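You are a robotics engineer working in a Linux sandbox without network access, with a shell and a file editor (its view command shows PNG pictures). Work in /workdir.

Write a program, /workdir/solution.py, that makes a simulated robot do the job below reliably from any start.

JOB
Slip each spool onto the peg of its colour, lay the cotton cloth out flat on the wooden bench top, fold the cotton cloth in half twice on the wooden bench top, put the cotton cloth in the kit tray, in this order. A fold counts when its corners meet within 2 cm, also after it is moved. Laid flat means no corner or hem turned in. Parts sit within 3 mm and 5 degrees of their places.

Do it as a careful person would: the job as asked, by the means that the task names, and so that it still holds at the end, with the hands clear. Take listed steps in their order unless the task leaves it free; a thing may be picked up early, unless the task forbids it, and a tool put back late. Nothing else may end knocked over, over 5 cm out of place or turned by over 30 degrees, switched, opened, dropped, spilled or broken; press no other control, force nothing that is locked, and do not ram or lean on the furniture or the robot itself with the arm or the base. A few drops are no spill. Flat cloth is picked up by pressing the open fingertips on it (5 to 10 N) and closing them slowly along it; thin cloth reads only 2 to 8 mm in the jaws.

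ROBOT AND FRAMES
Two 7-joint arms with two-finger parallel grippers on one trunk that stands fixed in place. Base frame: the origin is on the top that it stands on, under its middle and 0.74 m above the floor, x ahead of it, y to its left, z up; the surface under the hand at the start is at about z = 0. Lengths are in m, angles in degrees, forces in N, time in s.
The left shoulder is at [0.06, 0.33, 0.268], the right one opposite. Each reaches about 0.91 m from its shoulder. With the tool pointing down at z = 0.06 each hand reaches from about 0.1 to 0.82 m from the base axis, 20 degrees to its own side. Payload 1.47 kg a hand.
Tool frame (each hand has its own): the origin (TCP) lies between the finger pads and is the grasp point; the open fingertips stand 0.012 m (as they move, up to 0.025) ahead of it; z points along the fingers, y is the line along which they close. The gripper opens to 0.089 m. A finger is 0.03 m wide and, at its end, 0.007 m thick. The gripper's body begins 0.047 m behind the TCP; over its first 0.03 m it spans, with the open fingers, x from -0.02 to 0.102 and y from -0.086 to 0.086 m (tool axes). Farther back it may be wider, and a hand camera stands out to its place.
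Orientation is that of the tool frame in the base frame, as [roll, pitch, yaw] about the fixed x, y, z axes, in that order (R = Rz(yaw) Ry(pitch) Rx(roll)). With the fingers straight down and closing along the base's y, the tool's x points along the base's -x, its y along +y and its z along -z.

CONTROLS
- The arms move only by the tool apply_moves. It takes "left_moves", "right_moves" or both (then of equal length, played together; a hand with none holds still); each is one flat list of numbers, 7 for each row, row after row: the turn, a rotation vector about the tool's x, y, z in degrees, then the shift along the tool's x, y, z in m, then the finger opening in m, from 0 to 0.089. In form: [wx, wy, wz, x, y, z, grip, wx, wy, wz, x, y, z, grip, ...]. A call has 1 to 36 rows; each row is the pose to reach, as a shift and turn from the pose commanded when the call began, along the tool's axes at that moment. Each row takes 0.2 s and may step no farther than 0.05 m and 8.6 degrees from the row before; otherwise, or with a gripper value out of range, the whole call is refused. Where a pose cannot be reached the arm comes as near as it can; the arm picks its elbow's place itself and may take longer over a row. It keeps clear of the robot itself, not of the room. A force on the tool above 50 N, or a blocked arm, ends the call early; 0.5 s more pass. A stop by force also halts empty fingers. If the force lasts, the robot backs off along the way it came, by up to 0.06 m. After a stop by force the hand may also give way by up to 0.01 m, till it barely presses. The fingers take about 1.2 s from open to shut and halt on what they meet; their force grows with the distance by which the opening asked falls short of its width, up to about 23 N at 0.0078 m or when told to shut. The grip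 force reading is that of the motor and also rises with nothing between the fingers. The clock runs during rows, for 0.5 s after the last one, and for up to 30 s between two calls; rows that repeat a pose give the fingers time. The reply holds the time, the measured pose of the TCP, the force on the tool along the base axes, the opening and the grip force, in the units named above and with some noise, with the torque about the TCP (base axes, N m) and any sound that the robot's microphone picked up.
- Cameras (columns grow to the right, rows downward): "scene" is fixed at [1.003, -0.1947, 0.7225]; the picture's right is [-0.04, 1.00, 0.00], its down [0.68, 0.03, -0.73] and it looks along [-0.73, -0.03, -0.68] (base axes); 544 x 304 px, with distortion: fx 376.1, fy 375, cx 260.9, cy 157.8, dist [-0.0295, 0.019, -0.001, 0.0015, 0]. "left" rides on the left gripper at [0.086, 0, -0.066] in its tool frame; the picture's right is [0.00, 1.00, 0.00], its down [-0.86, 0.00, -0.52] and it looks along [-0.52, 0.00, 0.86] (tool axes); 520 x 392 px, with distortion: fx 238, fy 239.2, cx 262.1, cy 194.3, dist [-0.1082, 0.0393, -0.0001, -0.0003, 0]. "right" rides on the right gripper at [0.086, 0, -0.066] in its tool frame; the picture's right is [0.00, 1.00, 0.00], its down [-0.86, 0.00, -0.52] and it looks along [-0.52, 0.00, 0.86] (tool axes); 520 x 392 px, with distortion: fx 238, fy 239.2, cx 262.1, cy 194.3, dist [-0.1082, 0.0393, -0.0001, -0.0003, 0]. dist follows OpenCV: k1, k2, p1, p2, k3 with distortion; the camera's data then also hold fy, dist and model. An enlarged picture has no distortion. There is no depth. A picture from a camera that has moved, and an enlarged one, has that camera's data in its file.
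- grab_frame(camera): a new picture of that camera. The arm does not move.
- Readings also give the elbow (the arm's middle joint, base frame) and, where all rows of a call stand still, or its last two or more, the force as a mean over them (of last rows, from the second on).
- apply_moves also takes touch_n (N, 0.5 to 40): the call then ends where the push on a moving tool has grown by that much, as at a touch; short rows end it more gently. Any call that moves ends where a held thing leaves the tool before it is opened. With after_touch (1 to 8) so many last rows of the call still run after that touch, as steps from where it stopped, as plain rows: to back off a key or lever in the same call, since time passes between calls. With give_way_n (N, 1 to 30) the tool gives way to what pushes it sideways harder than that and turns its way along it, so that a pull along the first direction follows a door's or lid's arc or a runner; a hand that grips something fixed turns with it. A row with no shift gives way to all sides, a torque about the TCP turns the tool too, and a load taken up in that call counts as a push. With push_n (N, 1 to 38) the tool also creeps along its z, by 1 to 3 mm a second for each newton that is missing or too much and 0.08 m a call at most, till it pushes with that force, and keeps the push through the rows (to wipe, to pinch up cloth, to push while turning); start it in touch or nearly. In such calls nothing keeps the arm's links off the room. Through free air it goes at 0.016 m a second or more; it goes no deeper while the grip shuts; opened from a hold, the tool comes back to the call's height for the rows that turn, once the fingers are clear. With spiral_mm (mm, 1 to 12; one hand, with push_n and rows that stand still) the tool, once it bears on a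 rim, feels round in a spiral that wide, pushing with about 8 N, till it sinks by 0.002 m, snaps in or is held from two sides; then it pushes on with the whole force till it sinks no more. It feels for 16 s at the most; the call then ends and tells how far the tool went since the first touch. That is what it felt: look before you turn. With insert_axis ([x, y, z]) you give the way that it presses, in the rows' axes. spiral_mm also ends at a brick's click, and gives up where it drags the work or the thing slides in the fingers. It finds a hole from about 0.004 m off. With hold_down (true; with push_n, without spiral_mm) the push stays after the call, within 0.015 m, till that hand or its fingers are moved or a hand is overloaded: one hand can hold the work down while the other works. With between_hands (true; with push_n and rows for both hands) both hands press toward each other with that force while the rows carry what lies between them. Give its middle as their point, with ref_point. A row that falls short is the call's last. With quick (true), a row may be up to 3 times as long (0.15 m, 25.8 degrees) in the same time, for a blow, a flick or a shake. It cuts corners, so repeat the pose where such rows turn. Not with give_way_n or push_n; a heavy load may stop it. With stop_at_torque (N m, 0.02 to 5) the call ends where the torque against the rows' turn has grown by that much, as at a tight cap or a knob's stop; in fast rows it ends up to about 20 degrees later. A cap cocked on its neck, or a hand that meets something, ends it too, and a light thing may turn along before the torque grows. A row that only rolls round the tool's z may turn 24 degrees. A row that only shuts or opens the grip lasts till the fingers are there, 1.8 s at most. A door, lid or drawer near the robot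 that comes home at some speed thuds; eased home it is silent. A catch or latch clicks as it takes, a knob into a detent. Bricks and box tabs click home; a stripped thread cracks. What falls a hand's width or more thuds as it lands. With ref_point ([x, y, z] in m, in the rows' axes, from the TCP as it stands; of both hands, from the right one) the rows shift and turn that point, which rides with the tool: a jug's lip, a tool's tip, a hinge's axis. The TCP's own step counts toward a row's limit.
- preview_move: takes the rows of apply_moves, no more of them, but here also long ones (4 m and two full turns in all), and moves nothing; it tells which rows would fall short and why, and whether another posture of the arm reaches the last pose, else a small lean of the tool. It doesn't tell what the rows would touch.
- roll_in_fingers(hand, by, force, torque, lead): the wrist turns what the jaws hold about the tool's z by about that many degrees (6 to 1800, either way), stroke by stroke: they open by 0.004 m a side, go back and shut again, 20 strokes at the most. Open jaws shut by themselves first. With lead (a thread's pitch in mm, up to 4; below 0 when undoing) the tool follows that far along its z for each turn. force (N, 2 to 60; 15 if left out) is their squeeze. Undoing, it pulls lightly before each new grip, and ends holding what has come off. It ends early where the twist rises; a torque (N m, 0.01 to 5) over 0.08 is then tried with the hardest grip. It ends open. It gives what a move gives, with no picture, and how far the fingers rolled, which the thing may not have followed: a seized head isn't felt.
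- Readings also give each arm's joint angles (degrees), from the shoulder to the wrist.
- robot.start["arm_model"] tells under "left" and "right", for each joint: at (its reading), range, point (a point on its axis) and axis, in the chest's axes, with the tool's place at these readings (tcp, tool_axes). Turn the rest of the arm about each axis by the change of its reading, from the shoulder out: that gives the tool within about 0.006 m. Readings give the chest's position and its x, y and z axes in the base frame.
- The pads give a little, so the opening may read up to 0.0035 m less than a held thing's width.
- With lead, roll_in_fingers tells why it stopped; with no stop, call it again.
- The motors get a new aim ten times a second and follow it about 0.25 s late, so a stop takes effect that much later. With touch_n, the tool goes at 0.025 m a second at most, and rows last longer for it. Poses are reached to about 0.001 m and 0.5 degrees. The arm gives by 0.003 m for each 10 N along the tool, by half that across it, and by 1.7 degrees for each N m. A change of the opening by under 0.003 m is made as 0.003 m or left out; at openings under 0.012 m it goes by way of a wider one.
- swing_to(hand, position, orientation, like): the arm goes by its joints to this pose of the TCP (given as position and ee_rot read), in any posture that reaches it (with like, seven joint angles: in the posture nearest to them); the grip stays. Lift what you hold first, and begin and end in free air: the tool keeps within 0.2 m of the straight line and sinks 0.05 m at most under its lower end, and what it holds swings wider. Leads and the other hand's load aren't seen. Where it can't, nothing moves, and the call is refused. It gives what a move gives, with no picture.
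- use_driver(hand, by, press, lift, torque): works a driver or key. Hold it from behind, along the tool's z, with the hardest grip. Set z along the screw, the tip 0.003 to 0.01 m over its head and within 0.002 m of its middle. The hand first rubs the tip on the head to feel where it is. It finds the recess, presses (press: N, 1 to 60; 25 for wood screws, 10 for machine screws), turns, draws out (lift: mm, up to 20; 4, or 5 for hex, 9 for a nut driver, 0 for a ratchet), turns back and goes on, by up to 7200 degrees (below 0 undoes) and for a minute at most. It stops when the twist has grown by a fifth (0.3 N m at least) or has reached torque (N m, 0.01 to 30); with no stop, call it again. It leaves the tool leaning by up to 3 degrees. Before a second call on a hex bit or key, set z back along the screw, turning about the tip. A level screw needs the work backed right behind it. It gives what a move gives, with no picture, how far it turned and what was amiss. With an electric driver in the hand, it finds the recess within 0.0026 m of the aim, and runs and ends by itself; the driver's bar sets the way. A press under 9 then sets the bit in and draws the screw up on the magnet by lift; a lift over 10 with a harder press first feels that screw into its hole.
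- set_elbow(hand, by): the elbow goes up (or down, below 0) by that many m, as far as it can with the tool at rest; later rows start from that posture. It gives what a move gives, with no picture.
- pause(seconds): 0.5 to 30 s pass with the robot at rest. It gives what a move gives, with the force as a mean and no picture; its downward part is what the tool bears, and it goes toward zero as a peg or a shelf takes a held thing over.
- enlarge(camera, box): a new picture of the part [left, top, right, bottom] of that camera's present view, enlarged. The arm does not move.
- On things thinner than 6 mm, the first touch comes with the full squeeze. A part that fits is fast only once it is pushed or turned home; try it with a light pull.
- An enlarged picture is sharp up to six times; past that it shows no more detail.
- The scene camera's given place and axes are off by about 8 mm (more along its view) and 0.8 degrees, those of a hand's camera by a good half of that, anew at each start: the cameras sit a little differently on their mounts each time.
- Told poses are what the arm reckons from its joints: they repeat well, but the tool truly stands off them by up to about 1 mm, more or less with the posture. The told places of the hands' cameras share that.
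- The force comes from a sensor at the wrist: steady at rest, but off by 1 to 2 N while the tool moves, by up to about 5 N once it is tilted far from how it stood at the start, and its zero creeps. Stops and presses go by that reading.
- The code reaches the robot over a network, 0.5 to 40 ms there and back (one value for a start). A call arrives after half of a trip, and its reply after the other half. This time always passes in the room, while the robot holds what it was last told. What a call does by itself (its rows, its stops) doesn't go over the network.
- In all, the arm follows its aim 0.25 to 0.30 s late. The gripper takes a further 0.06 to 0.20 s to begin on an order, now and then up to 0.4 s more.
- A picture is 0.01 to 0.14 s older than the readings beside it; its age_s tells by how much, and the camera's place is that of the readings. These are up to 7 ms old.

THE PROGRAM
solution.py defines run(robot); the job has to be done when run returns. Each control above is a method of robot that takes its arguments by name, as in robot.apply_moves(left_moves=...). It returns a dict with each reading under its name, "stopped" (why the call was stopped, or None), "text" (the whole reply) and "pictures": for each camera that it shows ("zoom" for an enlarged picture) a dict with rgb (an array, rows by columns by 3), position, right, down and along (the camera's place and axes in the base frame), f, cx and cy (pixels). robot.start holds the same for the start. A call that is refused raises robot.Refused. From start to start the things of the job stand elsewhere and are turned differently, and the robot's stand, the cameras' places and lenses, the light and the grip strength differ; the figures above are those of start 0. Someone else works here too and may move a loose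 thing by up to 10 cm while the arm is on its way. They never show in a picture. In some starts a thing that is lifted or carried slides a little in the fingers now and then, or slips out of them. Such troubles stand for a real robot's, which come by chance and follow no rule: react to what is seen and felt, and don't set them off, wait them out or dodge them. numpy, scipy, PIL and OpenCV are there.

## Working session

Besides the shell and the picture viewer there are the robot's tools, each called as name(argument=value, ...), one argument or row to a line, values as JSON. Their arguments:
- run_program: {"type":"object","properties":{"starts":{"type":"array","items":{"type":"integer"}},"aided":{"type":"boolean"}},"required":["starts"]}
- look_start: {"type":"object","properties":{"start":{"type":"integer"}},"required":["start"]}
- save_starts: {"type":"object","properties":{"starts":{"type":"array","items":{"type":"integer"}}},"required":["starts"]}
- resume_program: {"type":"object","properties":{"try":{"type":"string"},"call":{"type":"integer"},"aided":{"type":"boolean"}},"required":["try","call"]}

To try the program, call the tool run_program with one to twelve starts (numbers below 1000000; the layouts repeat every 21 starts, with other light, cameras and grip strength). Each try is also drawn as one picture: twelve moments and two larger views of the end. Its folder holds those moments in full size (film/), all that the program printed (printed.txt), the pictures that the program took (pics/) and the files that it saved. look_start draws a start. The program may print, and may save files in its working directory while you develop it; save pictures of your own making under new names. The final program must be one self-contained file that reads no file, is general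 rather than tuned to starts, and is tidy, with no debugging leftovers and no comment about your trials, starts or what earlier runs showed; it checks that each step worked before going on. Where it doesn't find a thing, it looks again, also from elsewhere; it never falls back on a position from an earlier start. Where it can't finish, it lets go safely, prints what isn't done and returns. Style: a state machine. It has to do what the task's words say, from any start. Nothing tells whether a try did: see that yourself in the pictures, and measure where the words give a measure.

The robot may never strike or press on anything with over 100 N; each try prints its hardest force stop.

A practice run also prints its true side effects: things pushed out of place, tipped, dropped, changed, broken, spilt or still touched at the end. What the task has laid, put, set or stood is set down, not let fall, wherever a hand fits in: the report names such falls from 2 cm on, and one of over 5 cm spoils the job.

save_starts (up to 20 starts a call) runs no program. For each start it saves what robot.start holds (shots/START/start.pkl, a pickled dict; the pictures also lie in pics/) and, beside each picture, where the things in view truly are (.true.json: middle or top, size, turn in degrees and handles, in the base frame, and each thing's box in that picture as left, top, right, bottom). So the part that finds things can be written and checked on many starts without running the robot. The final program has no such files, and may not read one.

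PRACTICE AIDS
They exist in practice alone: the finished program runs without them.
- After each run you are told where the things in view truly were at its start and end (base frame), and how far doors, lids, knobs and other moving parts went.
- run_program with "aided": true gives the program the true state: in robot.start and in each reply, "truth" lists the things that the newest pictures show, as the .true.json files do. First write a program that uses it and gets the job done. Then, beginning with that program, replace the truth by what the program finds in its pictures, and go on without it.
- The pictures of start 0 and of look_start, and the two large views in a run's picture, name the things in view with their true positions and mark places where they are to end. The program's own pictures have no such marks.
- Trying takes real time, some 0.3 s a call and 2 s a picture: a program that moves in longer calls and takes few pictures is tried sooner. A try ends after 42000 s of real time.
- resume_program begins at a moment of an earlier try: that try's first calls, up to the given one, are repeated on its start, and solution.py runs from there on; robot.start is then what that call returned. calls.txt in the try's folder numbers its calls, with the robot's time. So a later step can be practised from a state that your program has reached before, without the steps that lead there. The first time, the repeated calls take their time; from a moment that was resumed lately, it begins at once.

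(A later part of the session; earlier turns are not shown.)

```bash
cd /workdir; cat src/a_arms.py
```

```text
"""Spools onto their pegs; cloth laid flat, folded twice and put in the kit tray."""
import collections
import contextlib
import copy
import itertools

import cv2
import numpy as np
from scipy import ndimage, optimize, spatial
from scipy.spatial.transform import Rotation

HANDS = ('left', 'right')
SIDE = {'left': 1, 'right': -1}
OTHER = {'left': 'right', 'right': 'left'}
OPEN = 0.089
DOWN = np.diag([-1.0, 1.0, -1.0])


# ---------------------------------------------------------------- small geometry

def unit(v):
    v = np.asarray(v, float)
    return v / max(np.linalg.norm(v), 1e-12)


def perp(v):
    return np.array([-v[1], v[0]])


def bearing(v):
    return float(np.degrees(np.arctan2(v[1], v[0])))


def towards(angle):
    return np.array([np.cos(np.radians(angle)), np.sin(np.radians(angle))])


def wrap(angle):
    return (angle + 180.0) % 360.0 - 180.0


def dist(a, b):
    return float(np.linalg.norm(np.asarray(a) - np.asarray(b)))


def turn_between(a, b):
    return float(np.degrees(np.arccos(np.clip((np.trace(a.T @ b) - 1) / 2, -1, 1))))


def tool_axes(yaw, lean_x=0.0, lean_y=0.0):
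    """Fingers down, the hand camera looking towards `yaw`; then the fingers lean towards x and y."""
    lean, turn = Rotation.from_rotvec([[lean_y, -lean_x, 0], [0, 0, yaw]], degrees=True).as_matrix()
    return lean @ turn @ DOWN


def finger_reach(grip):
    """How far the fingertips stand ahead of the TCP at this opening."""
    return 0.0245 - 0.0125 * np.clip((grip - 0.035) / 0.054, 0, 1) ** 1.6


def fingertips(pose):
    """From the TCP to the middle between the fingertips, at the height of their lowest edge."""
    rot = tool_axes(*pose[3:6])
    return finger_reach(pose[6]) * rot[:, 2] - [0, 0, 0.012 * abs(rot[2, 0]) + (pose[6] / 2 + 0.006) * abs(rot[2, 1])]


def at_height(way, z, **more):
    return dict(way, tip=[*way['tip'][:2], z], **more)


class Trouble(Exception):
    """A step did not go as planned; the state machine looks again and decides anew."""


# ---------------------------------------------------------------- the arms

class Arm:
    """Kinematics of one arm, and its shape as a set of balls."""
    LINKS = [.065, .065, .07, .055, .055, .055, .065, .06, .05, .05, .05, .055, .05, .06, .056, .056]
    BODY = np.array([[0, 0, -.19, .048], [0, .04, -.165, .028], [0, .018, -.135, .04], [0, -.018, -.135, .04], [0, .022, -.09, .034],
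                     [0, -.022, -.09, .034], [-.028, 0, -.11, .034], [.093, 0, -.073, .025], [.06, 0, -.1, .022]])
    FINGERS = np.array([[i * x, j * y, z, r] for i in (1, -1) for j in (1, -1)
                        for x, y, z, r in ((.009, .003, -.006, .009), (.008, .008, -.02, .012), (.004, .014, -.038, .016), (.001, .02, -.06, .022))])
    RADII = np.r_[LINKS, BODY[:, 3], FINGERS[:, 3]]
    HAND, PALM = slice(16, None), slice(16, 25)
    LENGTH = 0.247
    WRIST_BEND = -8, 124

    def __init__(self, hand, model, chest):
        self.hand = hand
        self.at = np.array(model['at'])
        self.low, self.high = np.array(model['range']).T
        self.axis = np.array([unit(a) for a in model['axis']])
        self.point = np.array(model['point']) + chest
        self.tcp = np.array(model['tcp']) + chest
        self.tool = Rotation.from_matrix(np.array(model['tool_axes']).T).as_matrix()
        self.base = self.point[0, :2]

    def forward(self, q):
        turns = Rotation.from_rotvec(self.axis * (q - self.at)[:, None], degrees=True).as_matrix()
        rot, shift, points, axes = np.eye(3), np.zeros(3), [], []
        for turn, axis, point in zip(turns, self.axis, self.point):
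            points.append(rot @ point + shift)
            axes.append(rot @ axis)
            shift = shift + rot @ (point - turn @ point)
            rot = rot @ turn
        return np.array(points), np.array(axes), rot @ self.tcp + shift, rot @ self.tool

    def inverse(self, q, position, rot, steps=12, free=1.0):
        """The joints that reach the pose with the least motion from q, or None. `free` is zero for joints that are to stay."""
        q = np.array(q, float)
        for _ in range(steps):
            points, axes, here, now = self.forward(q)
            error = np.r_[position - here, 0.3 * Rotation.from_matrix(rot @ now.T).as_rotvec()]
            if np.linalg.norm(error) < 5e-4:
                return q
            jac = np.vstack([np.cross(axes, position - points).T, 0.3 * axes.T]) * free
            step = np.degrees(jac.T @ np.linalg.solve(jac @ jac.T + 1e-5 * np.eye(6), error))
            q += step * min(1.0, 20 / np.abs(step).max())
        return None

    def excess(self, q, margin=True):
        """How far each joint is outside its range; with a margin, outside the range in which it moves easily."""
        low, high = self.low + 4 * margin, self.high - 4 * margin
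        if margin:
            low[5], high[5] = self.WRIST_BEND
        return np.maximum(low - q, q - high)

    def balls(self, q, grip):
        points, axes, tcp, rot = self.forward(q)
        shoulder, upper, elbow, wrist = points[0], points[2], points[3], points[4]
        bend = wrist + axes[4] * ((elbow - wrist) @ axes[4])
        top = tcp + rot[:, 2] * ((wrist - tcp) @ rot[:, 2])
        links = [shoulder * [1, 1, 0.2], shoulder * [1, 1, 0.6], shoulder,
                 0.67 * shoulder + 0.33 * upper, 0.33 * shoulder + 0.67 * upper, upper, elbow, bend,
                 0.75 * bend + 0.25 * wrist, 0.5 * (bend + wrist), 0.25 * bend + 0.75 * wrist, wrist, top,
                 elbow + 0.09 * SIDE[self.hand] * axes[3], shoulder + 0.042 * axes[1], shoulder - 0.042 * axes[1]]
        fingers = self.FINGERS[:, :3] + np.sign(self.FINGERS[:, :3]) * [0, grip / 2, 0] + [0, 0, finger_reach(grip)]
        hand = np.vstack([self.BODY[:, :3] * [1, SIDE[self.hand], 1], fingers])
        return np.vstack([links, tcp + hand @ rot.T])

    def azimuth(self, position):
        return bearing(position[:2] - self.base)

    def ease(self, pose, recline):
        """Leans the tool so that the arm is not stretched out, nor its upper part reclined by more than this."""
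        pose = pose.copy()
        for _ in range(30):
            along = tool_axes(*pose[3:6])[:, 2]
            top = pose[:3] - self.LENGTH * along - self.point[0]
            out = unit(top[:2])
            wrist = np.array([np.linalg.norm(top[:2]), top[2]]) - 0.076 * unit([-along[2], along[:2] @ out])
            span = np.linalg.norm(wrist)
            opening = np.arccos(np.clip((span ** 2 - 0.0347) / (0.5954 * span), -1, 1))
            back = np.degrees(np.arctan2(wrist[1], wrist[0]) + opening) - 79.8
            if span > 0.632:
                pose[4:6] += 2 * out
            elif back > recline or span < 0.146:
                pose[4:6] -= 2 * out
            else:
                break
        return pose


class Rig:
    """Moves the two arms through waypoints, after playing each path through on the arm model.

    A pose is [x, y, z, yaw, lean_x, lean_y, opening]. A waypoint is a dict of what changes:
    p (place), tip (place of the fingertips), z, by (shift), yaw, lean, grip; rows and step slow it down; ease lets the tool lean.
    """
    REAR_LIMIT = -0.175
    RACK_FRONT = 0.08
    ELBOW_SWAY = 0.14
    SWING_HEIGHT = 0.16
    POLE = np.array([[0.0, 0.0, z, r] for z, r in [(.04, .06), (.1, .06)] + [(z, .03) for z in np.arange(.15, .9, .04)]])

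    def __init__(self, robot):
        self.robot = robot
        self.now = robot.start
        chest = np.array(self.now['chest position'])
        self.arm = {h: Arm(h, self.now['arm_model'][h], chest) for h in HANDS}
        self.grip = {h: min(self.width(h), OPEN) for h in HANDS}
        self.front, self.right_edge = 0.75, -0.47
        self.things = self.POLE
        self.barred = []

    def call(self, control, **arguments):
        try:
            reply = getattr(self.robot, control)(**arguments)
        except self.robot.Refused as refusal:
            raise Trouble(f'{control} was refused: {refusal}')
        if 'left_position' in reply:
            self.now = reply
        return reply

    def position(self, hand):
        return np.array(self.now[hand + '_position'], float)

    def axes(self, hand):
        return Rotation.from_euler('xyz', self.now[hand + '_ee_rot'], degrees=True).as_matrix()

    def joints(self, hand):
        return np.array(self.now[hand + '_joint angles'], float)

    def width(self, hand):
        return self.now[hand + '_width']

    def empty(self, hand):
        """Whether the fingers are shut on nothing."""
        return self.grip[hand] < 0.004 and self.width(hand) < 0.001

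    def pose(self, hand):
        rot = self.axes(hand)
        lean = unit(rot[:2, 2]) * np.degrees(np.arccos(np.clip(-rot[2, 2], -1, 1)))
        upright = DOWN @ tool_axes(0, *lean).T @ rot @ DOWN
        return np.array([*self.position(hand), bearing(upright[:, 0]), *lean, self.grip[hand]])

    def state(self):
        return {h: (self.pose(h), self.joints(h)) for h in HANDS}

    def _next_pose(self, hand, pose, way, recline):
        arm, goal = self.arm[hand], pose.copy()
        aim = np.add(way.get('p', way.get('tip', goal[:3])), way.get('by', 0.0))
        aim[2] = way.get('z', aim[2])
        goal[4:6] = way.get('lean', goal[4:6])
        goal[6] = way.get('grip', goal[6])
        goal[3] += wrap(way.get('yaw', goal[3]) - goal[3])
        for _ in range(2 if way.get('ease') else 0):
            goal[:3] = aim - ('tip' in way) * fingertips(goal)
            goal = arm.ease(goal, recline)
        goal[:3] = aim - ('tip' in way) * fingertips(goal)
        return goal

    def pose_at(self, hand, way, recline=29):
        """The pose at a waypoint, whatever the pose before it."""
        return self._next_pose(hand, np.r_[self.pose(hand)[:4], 0, 0, self.grip[hand]], way, recline)

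    def gap(self, balls):
        """How far the arms are from each other, from the bench and what stands on it, from the wall and rack behind, and from swaying out."""
        radii = Arm.RADII
        apart = spatial.distance.cdist(balls['left'], balls['right']) - radii[:, None] - radii - 0.012
        apart[Arm.HAND, Arm.HAND] += 0.012
        gaps = [apart.min()]
        beside = np.maximum(balls['right'][:, :2] - [self.RACK_FRONT, self.right_edge - 0.015], 0)
        gaps.append((np.linalg.norm(beside, axis=1) - radii).min())
        for own in balls.values():
            gaps.append((own[:, 0] - radii).min() - self.REAR_LIMIT)
            gaps.append((np.linalg.norm(np.maximum(own[Arm.PALM, ::2] - [self.front, 0], 0), axis=1) - radii[Arm.PALM]).min())
            gaps.append(self.ELBOW_SWAY - abs((own[5, :2] - own[2, :2]) @ perp(unit(own[11, :2] - own[2, :2]))))
            gaps.append((spatial.distance.cdist(own, self.things[:, :3]) - radii[:, None] - self.things[:, 3]).min())
            gaps.append((np.linalg.norm(own[Arm.HAND, None] - own[:3], axis=2) - radii[Arm.HAND, None] - radii[:3]).min() + 0.015)
        return min(gaps)

    @contextlib.contextmanager
    def minding(self, balls):
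        """For a while, paths keep clear of these balls too."""
        before, self.things = self.things, np.vstack([self.things, balls])
        try:
            yield
        finally:
            self.things = before

    def plan(self, ways, state=None, margin=True):
        """Rows for the hands and the state after them, or None if the path cannot be followed safely.

        Paths are chosen with a margin, so that small errors in the state do not bar them later.
        """
        ways = {h: [w] if isinstance(w, dict) else w for h, w in ways.items()}
        eased = any(way.get('ease') for own in ways.values() for way in own)
        for recline in (29, 21, 12) if eased else (29,):
            planned = self._play(ways, dict(state or self.state()), recline, margin)
            if planned:
                return planned
        return None

    def _play(self, ways, state, recline, margin, step=0.047, turn=7.7):
        balls = {h: self.arm[h].balls(state[h][1], state[h][0][6]) for h in HANDS}
        least = min(0.0, self.gap(balls) - 0.004) - (0 if margin else 0.008)
        slack = {h: np.maximum(self.arm[h].excess(state[h][1], margin) + 2, 0) for h in ways}
        rows = {h: [] for h in ways}
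        for index in range(max(map(len, ways.values()))):
            legs, count = {}, 1
            for hand, own in ways.items():
                way = own[index] if index < len(own) else {}
                pose = state[hand][0]
                change = self._next_pose(hand, pose, way, recline) - pose
                swept = 10 * turn_between(*(tool_axes(*(pose + t * change)[3:6]) for t in (0.45, 0.55)))
                count = max(count, way.get('rows', 1), int(np.ceil(swept / turn)),
                            int(np.ceil(np.linalg.norm(change[:3]) / way.get('step', step))))
                legs[hand] = pose, change
            for k in range(1, count + 1):
                for hand, (pose, change) in legs.items():
                    row = pose + change * k / count
                    rows[hand].append(row)
                    if k % 2 == 0 or k == count:
                        q = self.arm[hand].inverse(state[hand][1], row[:3], tool_axes(*row[3:6]))
                        if q is None or np.any(self.arm[hand].excess(q, margin) > slack[hand]):
                            return None
                        state[hand] = row, q
                        balls[hand] = self.arm[hand].balls(q, row[6])
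                if (k % 2 == 0 or k == count) and self.gap(balls) < least:
                    return None
        return rows, state

    def can(self, *stages, state=None):
        """The state after these stages of waypoints, or None."""
        state = state or self.state()
        for ways in stages:
            planned = self.plan(ways, state)
            if planned is None:
                return None
            state = planned[1]
        return state

    def move(self, ways, **options):
        """Follows the waypoints, going on if a thing reported lost is still held. Returns why the motion was stopped, or None."""
        planned = self.plan(ways) or self.plan(ways, margin=False)
        if planned is None:
            raise Trouble('no safe path')
        rows, alarms = {hand: np.array(own) for hand, own in planned[0].items()}, 0
        while any(map(len, rows.values())):
            stopped, done = self._send({hand: own[:36] for hand, own in rows.items()}, options), 36
            if stopped:
                alarms += 1
                if 'left the tool' not in stopped or alarms > 3 or any(map(self.empty, rows)):
                    return stopped
                done = sum(np.linalg.norm(own[:36, :3] - self.position(hand), axis=1) for hand, own in rows.items()).argmin()
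            rows = {hand: own[done:] for hand, own in rows.items()}
        return None

    def _send(self, rows, options):
        moves = {}
        for hand, own in rows.items():
            rot, here, flat = self.axes(hand), self.position(hand), []
            for row in own:
                flat += [*Rotation.from_matrix(rot.T @ tool_axes(*row[3:6])).as_rotvec(degrees=True),
                         *(rot.T @ (row[:3] - here)), np.clip(row[6], 0, OPEN)]
            moves[hand + '_moves'] = [round(float(x), 5) for x in flat]
        stopped = self.call('apply_moves', **moves, **options)['stopped']
        for hand, own in rows.items():
            self.grip[hand] = min(self.width(hand), OPEN) if stopped and own[-1][6] > 0.01 else own[-1][6]
        if not stopped and 'push_n' not in options and any(dist(self.position(hand), own[-1][:3]) > 0.015 for hand, own in rows.items()):
            return 'the arm fell short'
        return stopped

    def go(self, ways, **options):
        stopped = self.move(ways, **options)
        if stopped:
            raise Trouble(stopped)

    def open(self, hands, grip):
        self._send({hand: np.array([[*self.pose(hand)[:6], grip]] * 2) for hand in hands}, {})

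    def posture(self, hand, pose):
        """Joints for the pose with the elbow up, or None."""
        arm = self.arm[hand]
        wrist = pose[:3] - Arm.LENGTH * tool_axes(*pose[3:6])[:, 2]
        azimuth = arm.azimuth(wrist)
        q = [-SIDE[hand] * azimuth, -15, 0, 125, 0, 65, 0]
        for share in np.linspace(1, 0, 1 + int(np.linalg.norm(pose[4:6]) / 25), endpoint=False)[::-1]:
            rot = tool_axes(azimuth + 180, *(share * pose[4:6]))
            q = arm.inverse(q, wrist + Arm.LENGTH * rot[:, 2], rot, steps=25, free=np.arange(7) != 2)
            if q is None:
                return None
        q[6] = wrap(q[6] + SIDE[hand] * (pose[3] - azimuth - 180))
        return q if np.all(arm.excess(q) < 0) else None

    def gap_in(self, state):
        return self.gap({h: self.arm[h].balls(q, pose[6]) for h, (pose, q) in state.items()})

    def stance(self, ways, spare=0.0):
        """The state with the hands at these waypoints and the elbows up, or None if that is not safe."""
        for recline in (29, 21, 12) if any(way.get('ease') for way in ways.values()) else (29,):
            state = self.state()
            for hand, way in ways.items():
                pose = self.pose_at(hand, way, recline)
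                state[hand] = pose, self.posture(hand, pose)
            if all(q is not None for _, q in state.values()) and self.gap_in(state) >= spare:
                return state
        return None

    def _swung(self, swings, state):
        """The state after these swings, given as (hand, pose, joints), or None if one of them is not safe."""
        state = dict(state)
        least = min(0.0, self.gap_in(state) - 0.004)
        for hand, pose, last in swings:
            if any(hand == other and np.abs(last - q).max() < 4 for other, q in self.barred):
                return None
            first = state[hand][1]
            for share in np.linspace(0.1, 1, 10):
                state[hand] = pose, first + share * (last - first)
                if self.gap_in(state) < least:
                    return None
        return state

    def swing(self, hand, pose, q):
        """Returns whether the robot found a way there; where it did not, it is not asked again."""
        orientation = Rotation.from_matrix(tool_axes(*pose[3:6])).as_euler('xyz', degrees=True)
        try:
            reply = self.call('swing_to', hand=hand, position=pose[:3].tolist(), orientation=orientation.tolist(), like=q.tolist())
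        except Trouble:
            self.barred.append((hand, q))
            return False
        if reply['stopped']:
            raise Trouble(reply['stopped'])
        return True

    def _lifts(self, hands, z):
        """Stages that take those of the hands up that are lower than z, and the state after them."""
        stages, state = [], self.state()
        for hand in hands:
            if state[hand][0][2] < z - 0.01:
                outward = 0.04 * towards(self.arm[hand].azimuth(state[hand][0]))
                for more in ({}, dict(lean=(0, 0)), dict(by=[*-outward, 0]), dict(by=[*outward, 0])):
                    stage = {hand: dict(z=z, ease=True, **more)}
                    after = self.can(stage, state=state)
                    if after:
                        stages, state = stages + [stage], after
                        break
        return stages, state

    def rise(self, hands, z):
        """Lifts low hands. One that is stopped on its way up draws back towards its own side."""
        for stage in self._lifts(hands, z)[0]:
            stopped = self.move(stage)
            if stopped:
                self.move({hand: dict(by=[0, 0.07 * SIDE[hand], 0.01]) for hand in stage})
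                raise Trouble(stopped)

    def reach(self, ways, *stages):
        """Takes empty hands through free air to these waypoints, elbows up, if the stages can follow. Returns whether it did."""
        goal = self.stance(ways)
        if not goal or not self.can(*stages, state=goal):
            return False
        final = {h: dict(p=goal[h][0][:3], yaw=goal[h][0][3], lean=goal[h][0][4:6], grip=goal[h][0][6]) for h in ways}
        after = self.can(final)
        if not (after and all(np.abs(after[h][1] - goal[h][1]).max() < 14 for h in ways) and self.can(*stages, state=after)):
            route = self._route(final, stages)
            if route is None:
                return False
            self.rise(final, self.SWING_HEIGHT)
            if not all(self.swing(*swing) for swing in route):
                return self.reach(ways, *stages)
        final = {h: way for h, way in final.items() if dist(self.position(h), way['p']) > 0.003 or abs(self.grip[h] - way['grip']) > 0.002
                 or turn_between(self.axes(h), tool_axes(way['yaw'], *way['lean'])) > 2}
        if final:
            self.go(final)
        return True

    def _route(self, final, stages):
        """Swings that end near these waypoints, if need be by way of a roomy pose in front of the arm, or None."""
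        state = self._lifts(final, self.SWING_HEIGHT)[1]
        roomy = {h: np.array([0.52, 0.33 * SIDE[h], 0.28, 180, 0, 0, self.grip[h]]) for h in final}
        for back in (0.0, 0.06, -0.06):
            near = self.stance({h: dict(way, by=[*(-back * towards(self.arm[h].azimuth(way['p']))), 0], z=max(way['p'][2], self.SWING_HEIGHT),
                                        ease=way['p'][2] < self.SWING_HEIGHT) for h, way in final.items()})
            if not near or not self.can(final, *stages, state=near):
                continue
            moving = [h for h in final if np.abs(state[h][1] - near[h][1]).max() > 3]
            moving.sort(key=lambda h: -dist(near[h][0][:2], self.arm[OTHER[h]].base))
            for count, order in itertools.product(range(len(moving) + 1), itertools.permutations(moving)):
                for detour in itertools.permutations(moving, count):
                    route = [(h, roomy[h], self.posture(h, roomy[h])) for h in detour] + [(h, *near[h]) for h in order]
                    if self._swung(route, state):
                        return route
        return None
```

```bash
cd /workdir; cat src/d_outline.py src/e_bench.py
```

```text
# ---------------------------------------------------------------- finding the cloth

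BLUE = (-0.35, 0.62)
SIZE = 0.355

Corner = collections.namedtuple('Corner', 'place index inward onward clean')
Corner.__doc__ = """A point of the outline, with the directions of the outline before and after it, both leading away from it."""


def fit_line(points):
    """A point and a direction; strays count little."""
    line = cv2.fitLine((points * 1000).astype(np.float32), cv2.DIST_FAIR, 1.0, 0.01, 0.01).ravel().astype(float)
    return line[2:] / 1000, line[:2] * np.sign(line[:2] @ (points[-1] - points[0]) + 1e-12)


def crossing(first, second):
    (a, u), (b, v) = first, second
    return a + u * ((b - a) @ perp(v)) / (u @ perp(v))


def cloth_mask(chart, view):
    """Where blue cloth and its white stripes are, and where the picture shows nothing of the bench.

    Glaring wood looks white too, so what is overexposed or wider than a stripe counts as cloth only where other cloth lies around it.
    """
    rgb, inside = view.sample(chart.points, 0.003)
    rgb = blur(rgb, 0.6)
    red, blue = np.moveaxis(tint(rgb), -1, 0)
    dyed = opened((blue - red > 0.68) & (red < -0.15) & (blue > 0.35), 1)
    black = opened((rgb[..., 2] < 0.45) & ~dyed, 0.004 / chart.step)
    near = cv2.dilate(dyed.astype(np.uint8), disc(0.014 / chart.step)) > 0
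    overexposed = rgb * view.wood > 246
    glare = overexposed[..., 0] | opened((blue - red > 0.2) & (rgb[..., 1] > 1.1), 0.008 / chart.step)
    mask = near & ~black & ((blue - red > 0.3) & (red < -0.08) & (blue > 0.1) | overexposed[..., 2])
    mask &= closed(opened(mask & ~glare, 1), 0.018 / chart.step)
    return rgb, opened(mask, 1).astype(np.uint8), ~inside | black


class Cloth:
    """The cloth as seen from above: its outline (anticlockwise, a point each millimetre) and the run of its stripes."""

    def __init__(self, view, centre, half):
        self.view, self.chart = view, Chart(centre, half, max(0.001, half / 350))
        rgb, mask, hidden = cloth_mask(self.chart, view)
        contours = cv2.findContours(mask, cv2.RETR_EXTERNAL, cv2.CHAIN_APPROX_NONE)[0]
        contour = max(contours, key=cv2.contourArea, default=np.zeros((1, 1, 2), np.int32))
        self.area = cv2.contourArea(contour) * self.chart.step ** 2
        if self.area < 0.001:
            raise Trouble('the cloth is not in view')
        self.mask = cv2.drawContours(np.zeros_like(mask), [contour], -1, 1, -1)
        self.centre = self.chart.points[self.mask > 0].mean(0)
        line = ndimage.gaussian_filter1d(self.chart.place(contour[::-1, 0]), 1.2, axis=0, mode='wrap')
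        run = np.r_[0, np.cumsum(np.linalg.norm(np.diff(line, axis=0), axis=1))]
        self.outline = np.array([np.interp(np.arange(0, run[-1], 0.001), run, axis) for axis in line.T]).T
        hidden = cv2.dilate(np.pad(hidden[1:-1, 1:-1], 1, constant_values=True).astype(np.uint8), disc(4))
        self.cut = self.chart.read(hidden, self.outline) > 0
        self.white = blur(np.log(rgb[..., 0] / rgb[..., 2]), 0.8)
        down, right = np.gradient(self.white)
        core = cv2.erode(self.mask, disc(0.0055 / self.chart.step))
        self.flow = np.array([down ** 2 - right ** 2, -2 * down * right, down ** 2 + right ** 2]) * core

    def along(self, first, last):
        return self.outline[np.arange(first, last, np.sign(last - first)) % len(self.outline)]

    def inner(self, inset):
        """The points of the cloth that are this far within its outline."""
        return self.chart.points[cv2.erode(self.mask, disc(inset / self.chart.step)) > 0]

    def stripes(self, centre, radius):
        """The direction of the stripes near this place, and how well they agree on it (0 to 1)."""
        near = cv2.circle(np.zeros_like(self.mask), np.round(self.chart.pixel(centre)).astype(int), int(radius / self.chart.step), 1, -1)
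        flow = self.flow[:, near > 0].sum(1)
        return towards(bearing(flow) / 2), np.hypot(*flow[:2]) / (flow[2] + 1e-9)

    def corners(self):
        """The points where the outline turns. A clean one is square, with straight edges and stripes along one of them."""
        before, after = (np.roll(self.outline, k, axis=0) - self.outline for k in (20, -20))
        angle = np.degrees(np.arctan2(after[:, 0] * before[:, 1] - after[:, 1] * before[:, 0], np.sum(after * before, axis=1))) % 360
        found = []
        for i in np.flatnonzero((angle < 140) & (angle == ndimage.minimum_filter1d(angle, 31, mode='wrap'))):
            if self.cut[np.arange(i - 25, i + 25) % len(self.cut)].any():
                continue
            arms = [self.along(i + 5 * way, i + 42 * way) for way in (-1, 1)]
            lines = [fit_line(arm) for arm in arms]
            (_, inward), (_, onward) = lines
            crooked = max(np.std((arm - point) @ perp(way)) for arm, (point, way) in zip(arms, lines))
            run, even = self.stripes(self.outline[i] + 0.022 * (inward + onward), 0.02)
            askew = min(abs(run @ inward), abs(run @ onward))
            clean = even * np.exp(-(inward @ onward / 0.35) ** 2 - (crooked / 0.002) ** 2 - (askew / 0.35) ** 2)
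            place = crossing(*lines) if clean > 0.4 else self.outline[i]
            found.append(Corner(place, i, inward, onward, float(clean)))
        return found

    def hems(self):
        """Pairs of corners that may end one hem, as (worth, first, second). Stripes meet a hem squarely or run along it."""
        count = len(self.outline)
        tangent = np.roll(self.outline, -5, axis=0) - np.roll(self.outline, 5, axis=0)
        doubled = 2 * np.arctan2(tangent[:, 1], tangent[:, 0])
        flow = [self.chart.read(blur(part, 0.005 / self.chart.step), self.outline) for part in self.flow]
        square = -(flow[0] * np.cos(doubled) + flow[1] * np.sin(doubled)) / (flow[2] + 1e-9)
        found, whole = [], SIZE * 1000
        for a, b in itertools.permutations(self.corners(), 2):
            arc = np.arange(a.index, a.index + (b.index - a.index) % count) % count
            if dist(a.place, b.place) > 0.11:
                across = np.sum(square[arc]) / whole
                length = 0.6 * np.exp(-((len(arc) - whole) / 30) ** 2) - 0.6 * max(len(arc) - 380, 0) / 100
                found.append((a.clean + b.clean + max(1.3 * across, -across) + length, a, b))
        return found

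    def frame(self):
        """The four straight edges nearest to the outline: their crossings (anticlockwise), and how far the outline falls short of each."""
        box = cv2.boxPoints(cv2.minAreaRect((self.outline * 1000).astype(np.float32))) / 1000
        nearest = sorted(np.linalg.norm(self.outline - corner, axis=1).argmin() for corner in box)
        lines = []
        for first, last in zip(nearest, nearest[1:] + [nearest[0] + len(self.outline)]):
            if last - first < 40:
                return None
            lines.append(fit_line(self.along(first + 10, last - 10)))
        if any(abs(lines[k - 1][1] @ lines[k][1]) > 0.5 for k in range(4)):
            return None
        corners = np.array([crossing(lines[k - 1], lines[k]) for k in range(4)])
        return corners, np.array([np.linalg.norm(self.outline - corner, axis=1).min() for corner in corners])

    def flawed_hems(self):
        """The hems of a nearly flat cloth, as (worth, first, second): the more of their corners is missing, the more they are worth."""
        places, gaps = self.frame() or ([], [])
        corners = []
        for k, (place, gap) in enumerate(zip(places, gaps)):
            inward, onward = unit(places[k - 1] - place), unit(places[k - 3] - place)
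            corners.append(Corner(place + 0.6 * gap * unit(inward + onward), k, inward, onward, 1.0))
        return [(60 * (gaps[k - 1] + gaps[k]), corners[k - 1], corners[k]) for k in range(len(corners))]

    def rectangle(self, short, long, fault, droop=0.0):
        """The corners (anticlockwise), if the outline keeps within `fault` of a rectangle whose sides lie in these ranges.

        An end that droops may make the sides look shorter.
        """
        frame = self.frame()
        if frame is None or self.cut.any():
            return None
        corners, gaps = frame
        sides = np.roll(corners, 1, axis=0) - corners
        lengths = np.sort(np.linalg.norm(sides, axis=1))
        fits = short[0] - droop <= lengths[0] and lengths[1] <= short[1] and long[0] - droop <= lengths[2] and lengths[3] <= long[1]
        astray = np.min([np.abs((self.outline - corner) @ perp(unit(side))) for corner, side in zip(corners, sides)], axis=0)
        return corners if fits and max(gaps.max(), astray.max()) <= fault else None


def hanging_depth(view, left, right):
    """How far down the cloth hangs between these two fingertips."""
    places, step = np.linspace(left[:2], right[:2], 100), 0.003
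    heights = np.arange(left[2], 0.0, -step)
    rgb = blur(view.sample(np.broadcast_to(places, (len(heights), *places.shape)), heights[:, None])[0], 1)
    red, green, blue = np.moveaxis(rgb * view.wood, -1, 0)
    dyed = closed((blue > 1.12 * red) & (blue > 1.06 * green) | (blue > 0.95 * red) & (rgb[..., 1] < 0.8), 7)
    blobs = ndimage.label(dyed)[0]
    cloth = dyed & (blobs == np.bincount(blobs.ravel(), dyed.ravel()).argmax())
    return np.median((cloth * (left[2] + step - heights[:, None])).max(0))


def rear_edge(view, near):
    """The x of the cloth's rear edge, a little to the left of this corner."""
    chart = Chart(near + [0.008, 0.02], [0.022, 0.012], 0.001)
    rgb = view.sample(chart.points, 0.0)[0]
    covered = (rgb[..., 2] > 1.5 * rgb[..., 0]).mean(0) > 0.4
    return chart.points[0, covered.argmax(), 0] if covered.any() else near[0]


# ---------------------------------------------------------------- the workplace

class Workplace:
    """The bench, the tray and the cloth as last seen, and the ways to look at them."""
    SURVEY = [(0.45, 0.4, 0.28, -70, 0), (0.45, 0.28, 0.4, 0, 12), (0.48, 0.18, 0.28, 70, 0), (0.5, 0.16, 0.17, 40, 0)]

    def __init__(self, rig):
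        self.rig, self.eyes = rig, Eyes(rig)
        self.tray = self.cloth_at = None

    def tour(self, poses, aside=0.0):
        """Pictures from both hands at each of these mirrored poses. Poses that cannot be reached are tried again after the others."""
        seen = {}
        for pose in poses * 2:
            x, y, z, turn, lean = pose
            ways = {h: dict(p=[x + aside, (y + aside) * SIDE[h], z], yaw=180 + turn * SIDE[h], lean=(lean, 0), grip=OPEN, ease=True) for h in HANDS}
            if pose not in seen and self.rig.reach(ways):
                seen[pose] = {hand: self.eyes.wide(hand) for hand in HANDS}
        return {hand: [views[hand] for views in seen.values()] for hand in HANDS}

    def survey(self, aside):
        """Finds the tray, the cloth and the edges of the bench, and how the hand cameras sit on their mounts."""
        views = self.tour(self.SURVEY, aside)
        self.tray = self._any_tray(views['left'] + views['right'])
        for hand in HANDS:
            chart = Chart([0.42, 0.3 * SIDE[hand]], [0.3, 0.55], 0.002)
            fix = calibrate(views[hand], chart, self.tray.distance(chart.points) > 0.03)
            if fix is None:
                raise Trouble(f'the {hand} camera sees too little bare wood')
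            self.eyes.fix[hand] = fix
            views[hand] = [view.refixed(fix) for view in views[hand]]
        self.rig.front, self.rig.right_edge = bench_edges(views['right'], Chart([0.5, -0.5], [0.25, 0.5], 0.002))
        self.cloth_at = self._any_cloth(views['right'] + views['left'])

    def _any_tray(self, views):
        """The tray from these views, or else from a better look at where they show its coloured discs."""
        def better():
            discs = [point for view in views for point, _ in find_discs(view, view.middle(), 0.35)]
            for turn in (0, 35, -35) if discs else ():
                yield self.look(np.median(discs, axis=0), 0.3, turn=turn)

        for view in itertools.chain(sorted(views, key=lambda view: -view.position[2])[:4], better()):
            tray = find_tray(view, view.middle(), 0.35, self.tray)
            if tray:
                return tray
        raise Trouble('the tray is not in view')

    def _any_cloth(self, views):
        seen = []
        for view in views:
            with contextlib.suppress(Trouble):
                seen.append(Cloth(view, view.middle(), 0.5))
        if not seen:
            raise Trouble('the cloth is not in view')
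        return max(seen, key=lambda cloth: cloth.area).centre

    def feel_front(self):
        """Finds the front edge of the bench exactly, by touching it lightly with shut fingers."""
        rig = self.rig
        above = dict(tip=[rig.front + 0.04, -0.3, 0.06], yaw=180, lean=(6, 0), grip=0.0)
        down = {'right': at_height(above, -0.015, step=0.006)}
        if not self.alone('right', above, down):
            raise Trouble('the front edge is out of reach')
        if rig.move(down, touch_n=4):
            rig.front += 0.035
            raise Trouble('the bench reaches further than expected')
        touched = rig.move({'right': dict(by=[-0.05, 0, 0], step=0.004)}, touch_n=3)
        x, _, z = rig.position('right')
        rig.go({'right': [dict(by=[0.02, 0, 0]), dict(z=0.1)]})
        expected, rig.front = rig.front, x - z * np.tan(np.radians(6)) - 0.0185
        if not touched or abs(rig.front - expected) > 0.012:
            raise Trouble('the front edge is not where it was expected')

    def room(self, points):
        """How far these points are from the tray, the robot's feet and the right edge of the bench."""
        posts = [np.linalg.norm(points - post, axis=-1) - 0.075 for post in [arm.base for arm in self.rig.arm.values()] + [(0, 0)]]
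        return np.min([points[..., 1] - self.rig.right_edge, self.tray.distance(points), *posts], axis=0)

    def lanes(self, depth, half, wanted=-0.06):
        """Values of y at which the bench is free for `half` to each side and for `depth` from its front edge, the best first."""
        lane = Chart([self.rig.front - depth / 2, 0], [depth / 2, half], 0.01).points
        rooms = {y: self.room(lane + [0, y]).min() for y in np.arange(-0.6, 0.1, 0.015)}
        free = [y for y, room in rooms.items() if room > 0.004]
        if not free:
            raise Trouble('there is no room for the cloth on the bench')
        return sorted(free, key=lambda y: abs(y - wanted) + 2 * max(0.035 - rooms[y], 0))

    def strain(self, hand, point, near, far):
        """How far this point is outside the ring in which the hand works easily."""
        radius = dist(point, self.rig.arm[hand].base)
        return max(near - radius, 0) + max(radius - far, 0)

    def parked(self, hand, azimuth=5):
        heading = SIDE[hand] * azimuth
        return dict(p=[*(self.rig.arm[hand].base + 0.42 * towards(heading)), 0.27], yaw=heading + 180, grip=OPEN)

    def alone(self, hand, way, *stages):
        """Takes one hand to this waypoint and parks the other clear of it and of the stages after it. Returns whether it did."""
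        return any(self.rig.reach({hand: way, OTHER[hand]: self.parked(OTHER[hand], azimuth)}, *stages) for azimuth in (5, 30, 55))

    def look(self, centre, half, heading=None, turn=0, hand=None, grip=OPEN):
        """A picture from above of what lies within `half` of this place, square to `heading` if that is given."""
        hands = [hand] if hand else HANDS if centre[1] > 0.05 else HANDS[::-1]
        height = np.clip(half / 0.46, 0.25, 0.53)
        for hand, shift in itertools.product(hands, (0, 0.04, -0.04, 0.08, -0.08, 0.12, -0.12, 0.16, -0.16, 0.2, -0.2, 0.25, -0.25)):
            yaw = self.rig.arm[hand].azimuth(centre) + 180 + turn
            if heading is not None:
                yaw += (heading - yaw + 45) % 90 - 45
            lean = (np.degrees(np.arctan2(shift, height)) - 17) * towards(yaw)
            tcp = [*(centre - shift * towards(yaw)), height] - tool_axes(yaw, *lean) @ self.eyes.mount[hand].position
            if self.alone(hand, dict(p=tcp, yaw=yaw, lean=lean, grip=grip)):
                return self.eyes.close(hand, centre, half)
        raise Trouble('no place to look from')

    def see_tray(self, hand=None, grip=OPEN, wide=False):
        for half, turn in ((0.3 if wide else 0.2, 0), (0.3, 35), (0.3, -35)):
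            view = self.look(self.tray.centre, half, turn=turn, hand=hand, grip=grip)
            tray = find_tray(view, self.tray.centre, half + 0.05, self.tray)
            if tray:
                self.tray = tray
                return view
        raise Trouble('the tray is not in view')

    def mind_tray(self):
        """Keeps the hands clear of the tray and its spools, wherever the parked left hand now sees them."""
        view = self.eyes.wide('left')
        self.tray = find_tray(view, self.tray.centre, 0.3, self.tray) or self.tray
        self.rig.things = np.vstack([Rig.POLE, self.tray.rim_balls(), self.tray.spool_balls()])

    def see_cloth(self, half=0.25, heading=None):
        """The cloth from above; where a part of it is out of sight, from elsewhere too."""
        seen = []
        for turn in (0, 0, 40, -40):
            try:
                seen.append(Cloth(self.look(self.cloth_at, half, heading, turn), self.cloth_at, half + 0.1))
            except Trouble:
                self.cloth_at, heading = self._any_cloth(sum(self.tour(self.SURVEY[:3]).values(), [])), None
                continue
            self.cloth_at, half, heading = seen[-1].centre, min(half + 0.06, 0.3), None
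            if not seen[-1].cut.any():
                return seen[-1]
        if not seen:
            raise Trouble('the cloth is not in view')
        return max(seen, key=lambda cloth: cloth.area)
```

```bash
cd /workdir; python3 dev/seq.py 045 152 171 168; cat dev/build.sh; cat dev/dryall.sh; ls dev
```

```text
152 M M [76:0.23] d(0.13) [88:0.47] L180(#3:0.8 H0.28,239) [110:0.58] L180(#0:2.2 H0.26,267) [131:0.52] L0(fresh1:1.6 H0.22,253) [152:0.48] L180(#0:2.7 H0.27,297) [172:0.64] L0(#3:1.5 H0.17,304) [192:0.45] L180(#0:2.9 H0.29,320) [208:0.79] h [221:0.97] L180(#0:2.6 H0.28,305) [241:0.74] h [254:0.99] sm [271:1.0] F1 [287:0.5/50] b [294:0.5/50] b [301:0.5/50] b [308:0.5/50] b [315:0.5/50] b [322:0.5/50] b [329:0.5/50] b [336:0.5/49] b [343:0.5/49] b [350:0.5/49] b [357:0.5/49] b [364:0.5/49] b [371:0.49/50] b [378:0.5/49] b [385:0.5/49] F2 [404:0.25/50] R [413:0.27/57] h [425:0.28] L180(#3:2.4 H0.16,138) [447:0.25] L0(fresh0:4.6 H0.13,340) [468:0.4] L180(#0:2.1 H0.29,294) [489:0.78] h [502:0.97] sm [519:1.0] F1 [535:0.5/7] b [542:0.51/7] b [549:0.51/6] b [556:0.51/6] b [563:0.51/6] b [570:0.52/7] b [577:0.52/6] F2 [596:0.25/9] R [605:0.27/21] b [612:0.26/22] b [619:0.27/21] b [626:0.26/21] b [633:0.26/20] t 1232.2 real 2398 

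168 M M [79:0.27] d(0.61) [91:0.49] L0(#1:1.4 H0.20,267) [110:0.44] L180(#0:2.0 H0.32,252) [125:0.69] h [138:0.98] h [151:0.98] sm !<stopped in row 6 (left hand): the arm was blo> [168:0.98] sm !<stopped in row 6 (left hand): the arm was blo> [185:0.98] sm !<stopped in row 6 (left hand): the arm was blo> [202:0.98] L0(#0:0.5 H0.29,329) [216:0.82] h [229:0.99] sm [246:1.0] F1 [262:0.52/3] b [269:0.52/3] F2 [285:0.26/5] R [297:0.25/9] b [304:0.26/13] STOW [320:0.26/10] FIN t 577.9 real 1040 

171 M M [78:0.21] d(0.12) [88:0.27] L0(fresh0:1.6 H0.12,287) [107:0.32] L180(#0:1.5 H0.08,279) [126:0.36] L0(fresh0:1.6 H0.07,213) [145:0.31] L180(#0:1.5 H0.13,348) [163:0.33] L0(fresh0:1.6 H0.15,221) [182:0.36] L180(#0:2.9 H0.26,328) [200:0.64] h [213:0.96] L0(#0:3.6 H0.27,325) [231:0.79] h [244:0.96] L0(#0:1.6 H0.27,318) [262:0.8] h [275:0.97] sm [292:0.99] L0(#0:0.8 H0.28,322) [310:0.79] h [323:0.97] sm [344:0.97] L0(#0:0.7 H0.28,329) [362:0.79] h [375:0.98] sm [392:0.97] L0(#0:0.6 H0.27,319) [410:0.8] h [423:0.97] sm [440:0.97] L0(#0:1.2 H0.28,325) [458:0.84] h [471:0.98] sm [488:0.99] L0(#0:0.7 H0.28,325) [506:0.8] h [519:0.97] sm [536:0.97] L0(#0:0.6 H0.27,330) [554:0.77] h [567:0.97] sm [584:0.98] L0(#0:0.7 H0.28,333) [598:0.8] h [611:0.97] L0(#0:0.8 H0.27,329) [629:0.79] h [642:0.98] sm [659:0.98] L0(#0:0.8 H0.28,332) [673:0.79] h [686:0.98] L0(#0:0.7 H0.27,327) [704:0.79] h [717:0.99] sm [734:0.97] L0(#0:0.6 H0.27,318) [752:0.8] h [765:0.98] sm [786:0.98] L0(#0:1.2 H0.28,328) [804:0.83] h [817:0.97] sm [834:0.98] L0(#0:0.8 H0.28,326) [852:0.8] h [865:0.96] sm [882:0.97] L0(#0:0.7 H0.27,347) [896:0.81] h [909:0.98] t 1684.1 real 3085 

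#!/bin/bash
# build.sh        -> dev/try.py (with hooks) ; build.sh dev -> solution.py with hooks ; build.sh final -> solution.py without
cd /workdir; cat src/*.py dev/hooks.py $2 > dev/try.py
[ "$1" = dev ] && cp dev/try.py solution.py
[ "$1" = final ] && cat src/*.py > solution.py
true
#!/bin/bash
cd /workdir; echo ${@:-$(seq 0 20)} | tr ' ' '\n' | xargs -P 2 -I{} sh -c 'python3 dev/dry.py {} 2>&1 | tail -3' | sort -n
a_arms_old.txt
ample.py
b_sight_old.txt
build.sh
chain.py
comp.py
corner.py
dry.py
dryall.sh
e1.py
e10.py
e11.py
e12.py
e13.py
e14.py
e15.py
e16.py
e17.py
e18.py
e19.py
e2.py
e20.py
e21.py
e22.py
e23.py
e24.py
e25.py
e26.py
e3.py
e38.py
e4.py
e42.py
e5.py
e6.py
e7.py
e8.py
e9.py
edges.py
enter.py
even.py
f1.py
f2.py
fake.py
fake_old.py
flat.py
geo.py
hang.py
hang1.py
hang2.py
hem2.py
hemdata.py
hemfit.py
hemshow.py
hooks.py
hooks_old.py
kin.py
kinO.py
kinS.py
kinT.py
kinU.py
kinV.py
l0.py
land.py
lay.py
layers.py
lays.py
layt.py
lib0.py
lib12.py
m1.png
m2.png
mid.py
mont.py
nospools.py
notch.py
off.py
offs.py
over.py
resume.py
search2.py
search3.py
segcmp.py
segcmp2.py
seq.py
shear.py
sheet.py
spr.py
spr2.py
spr3.py
stats.py
stopafter.py
stows.py
sum.py
t1.py
t2.py
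t3.py
t4.py
t5.py
t6.py
t_cal.py
tags.py
top.py
topple.py
trace.py
try.py
v.png
v1.png
vis.py
why.py
why2.py
world.py
x.py
zc.py
```

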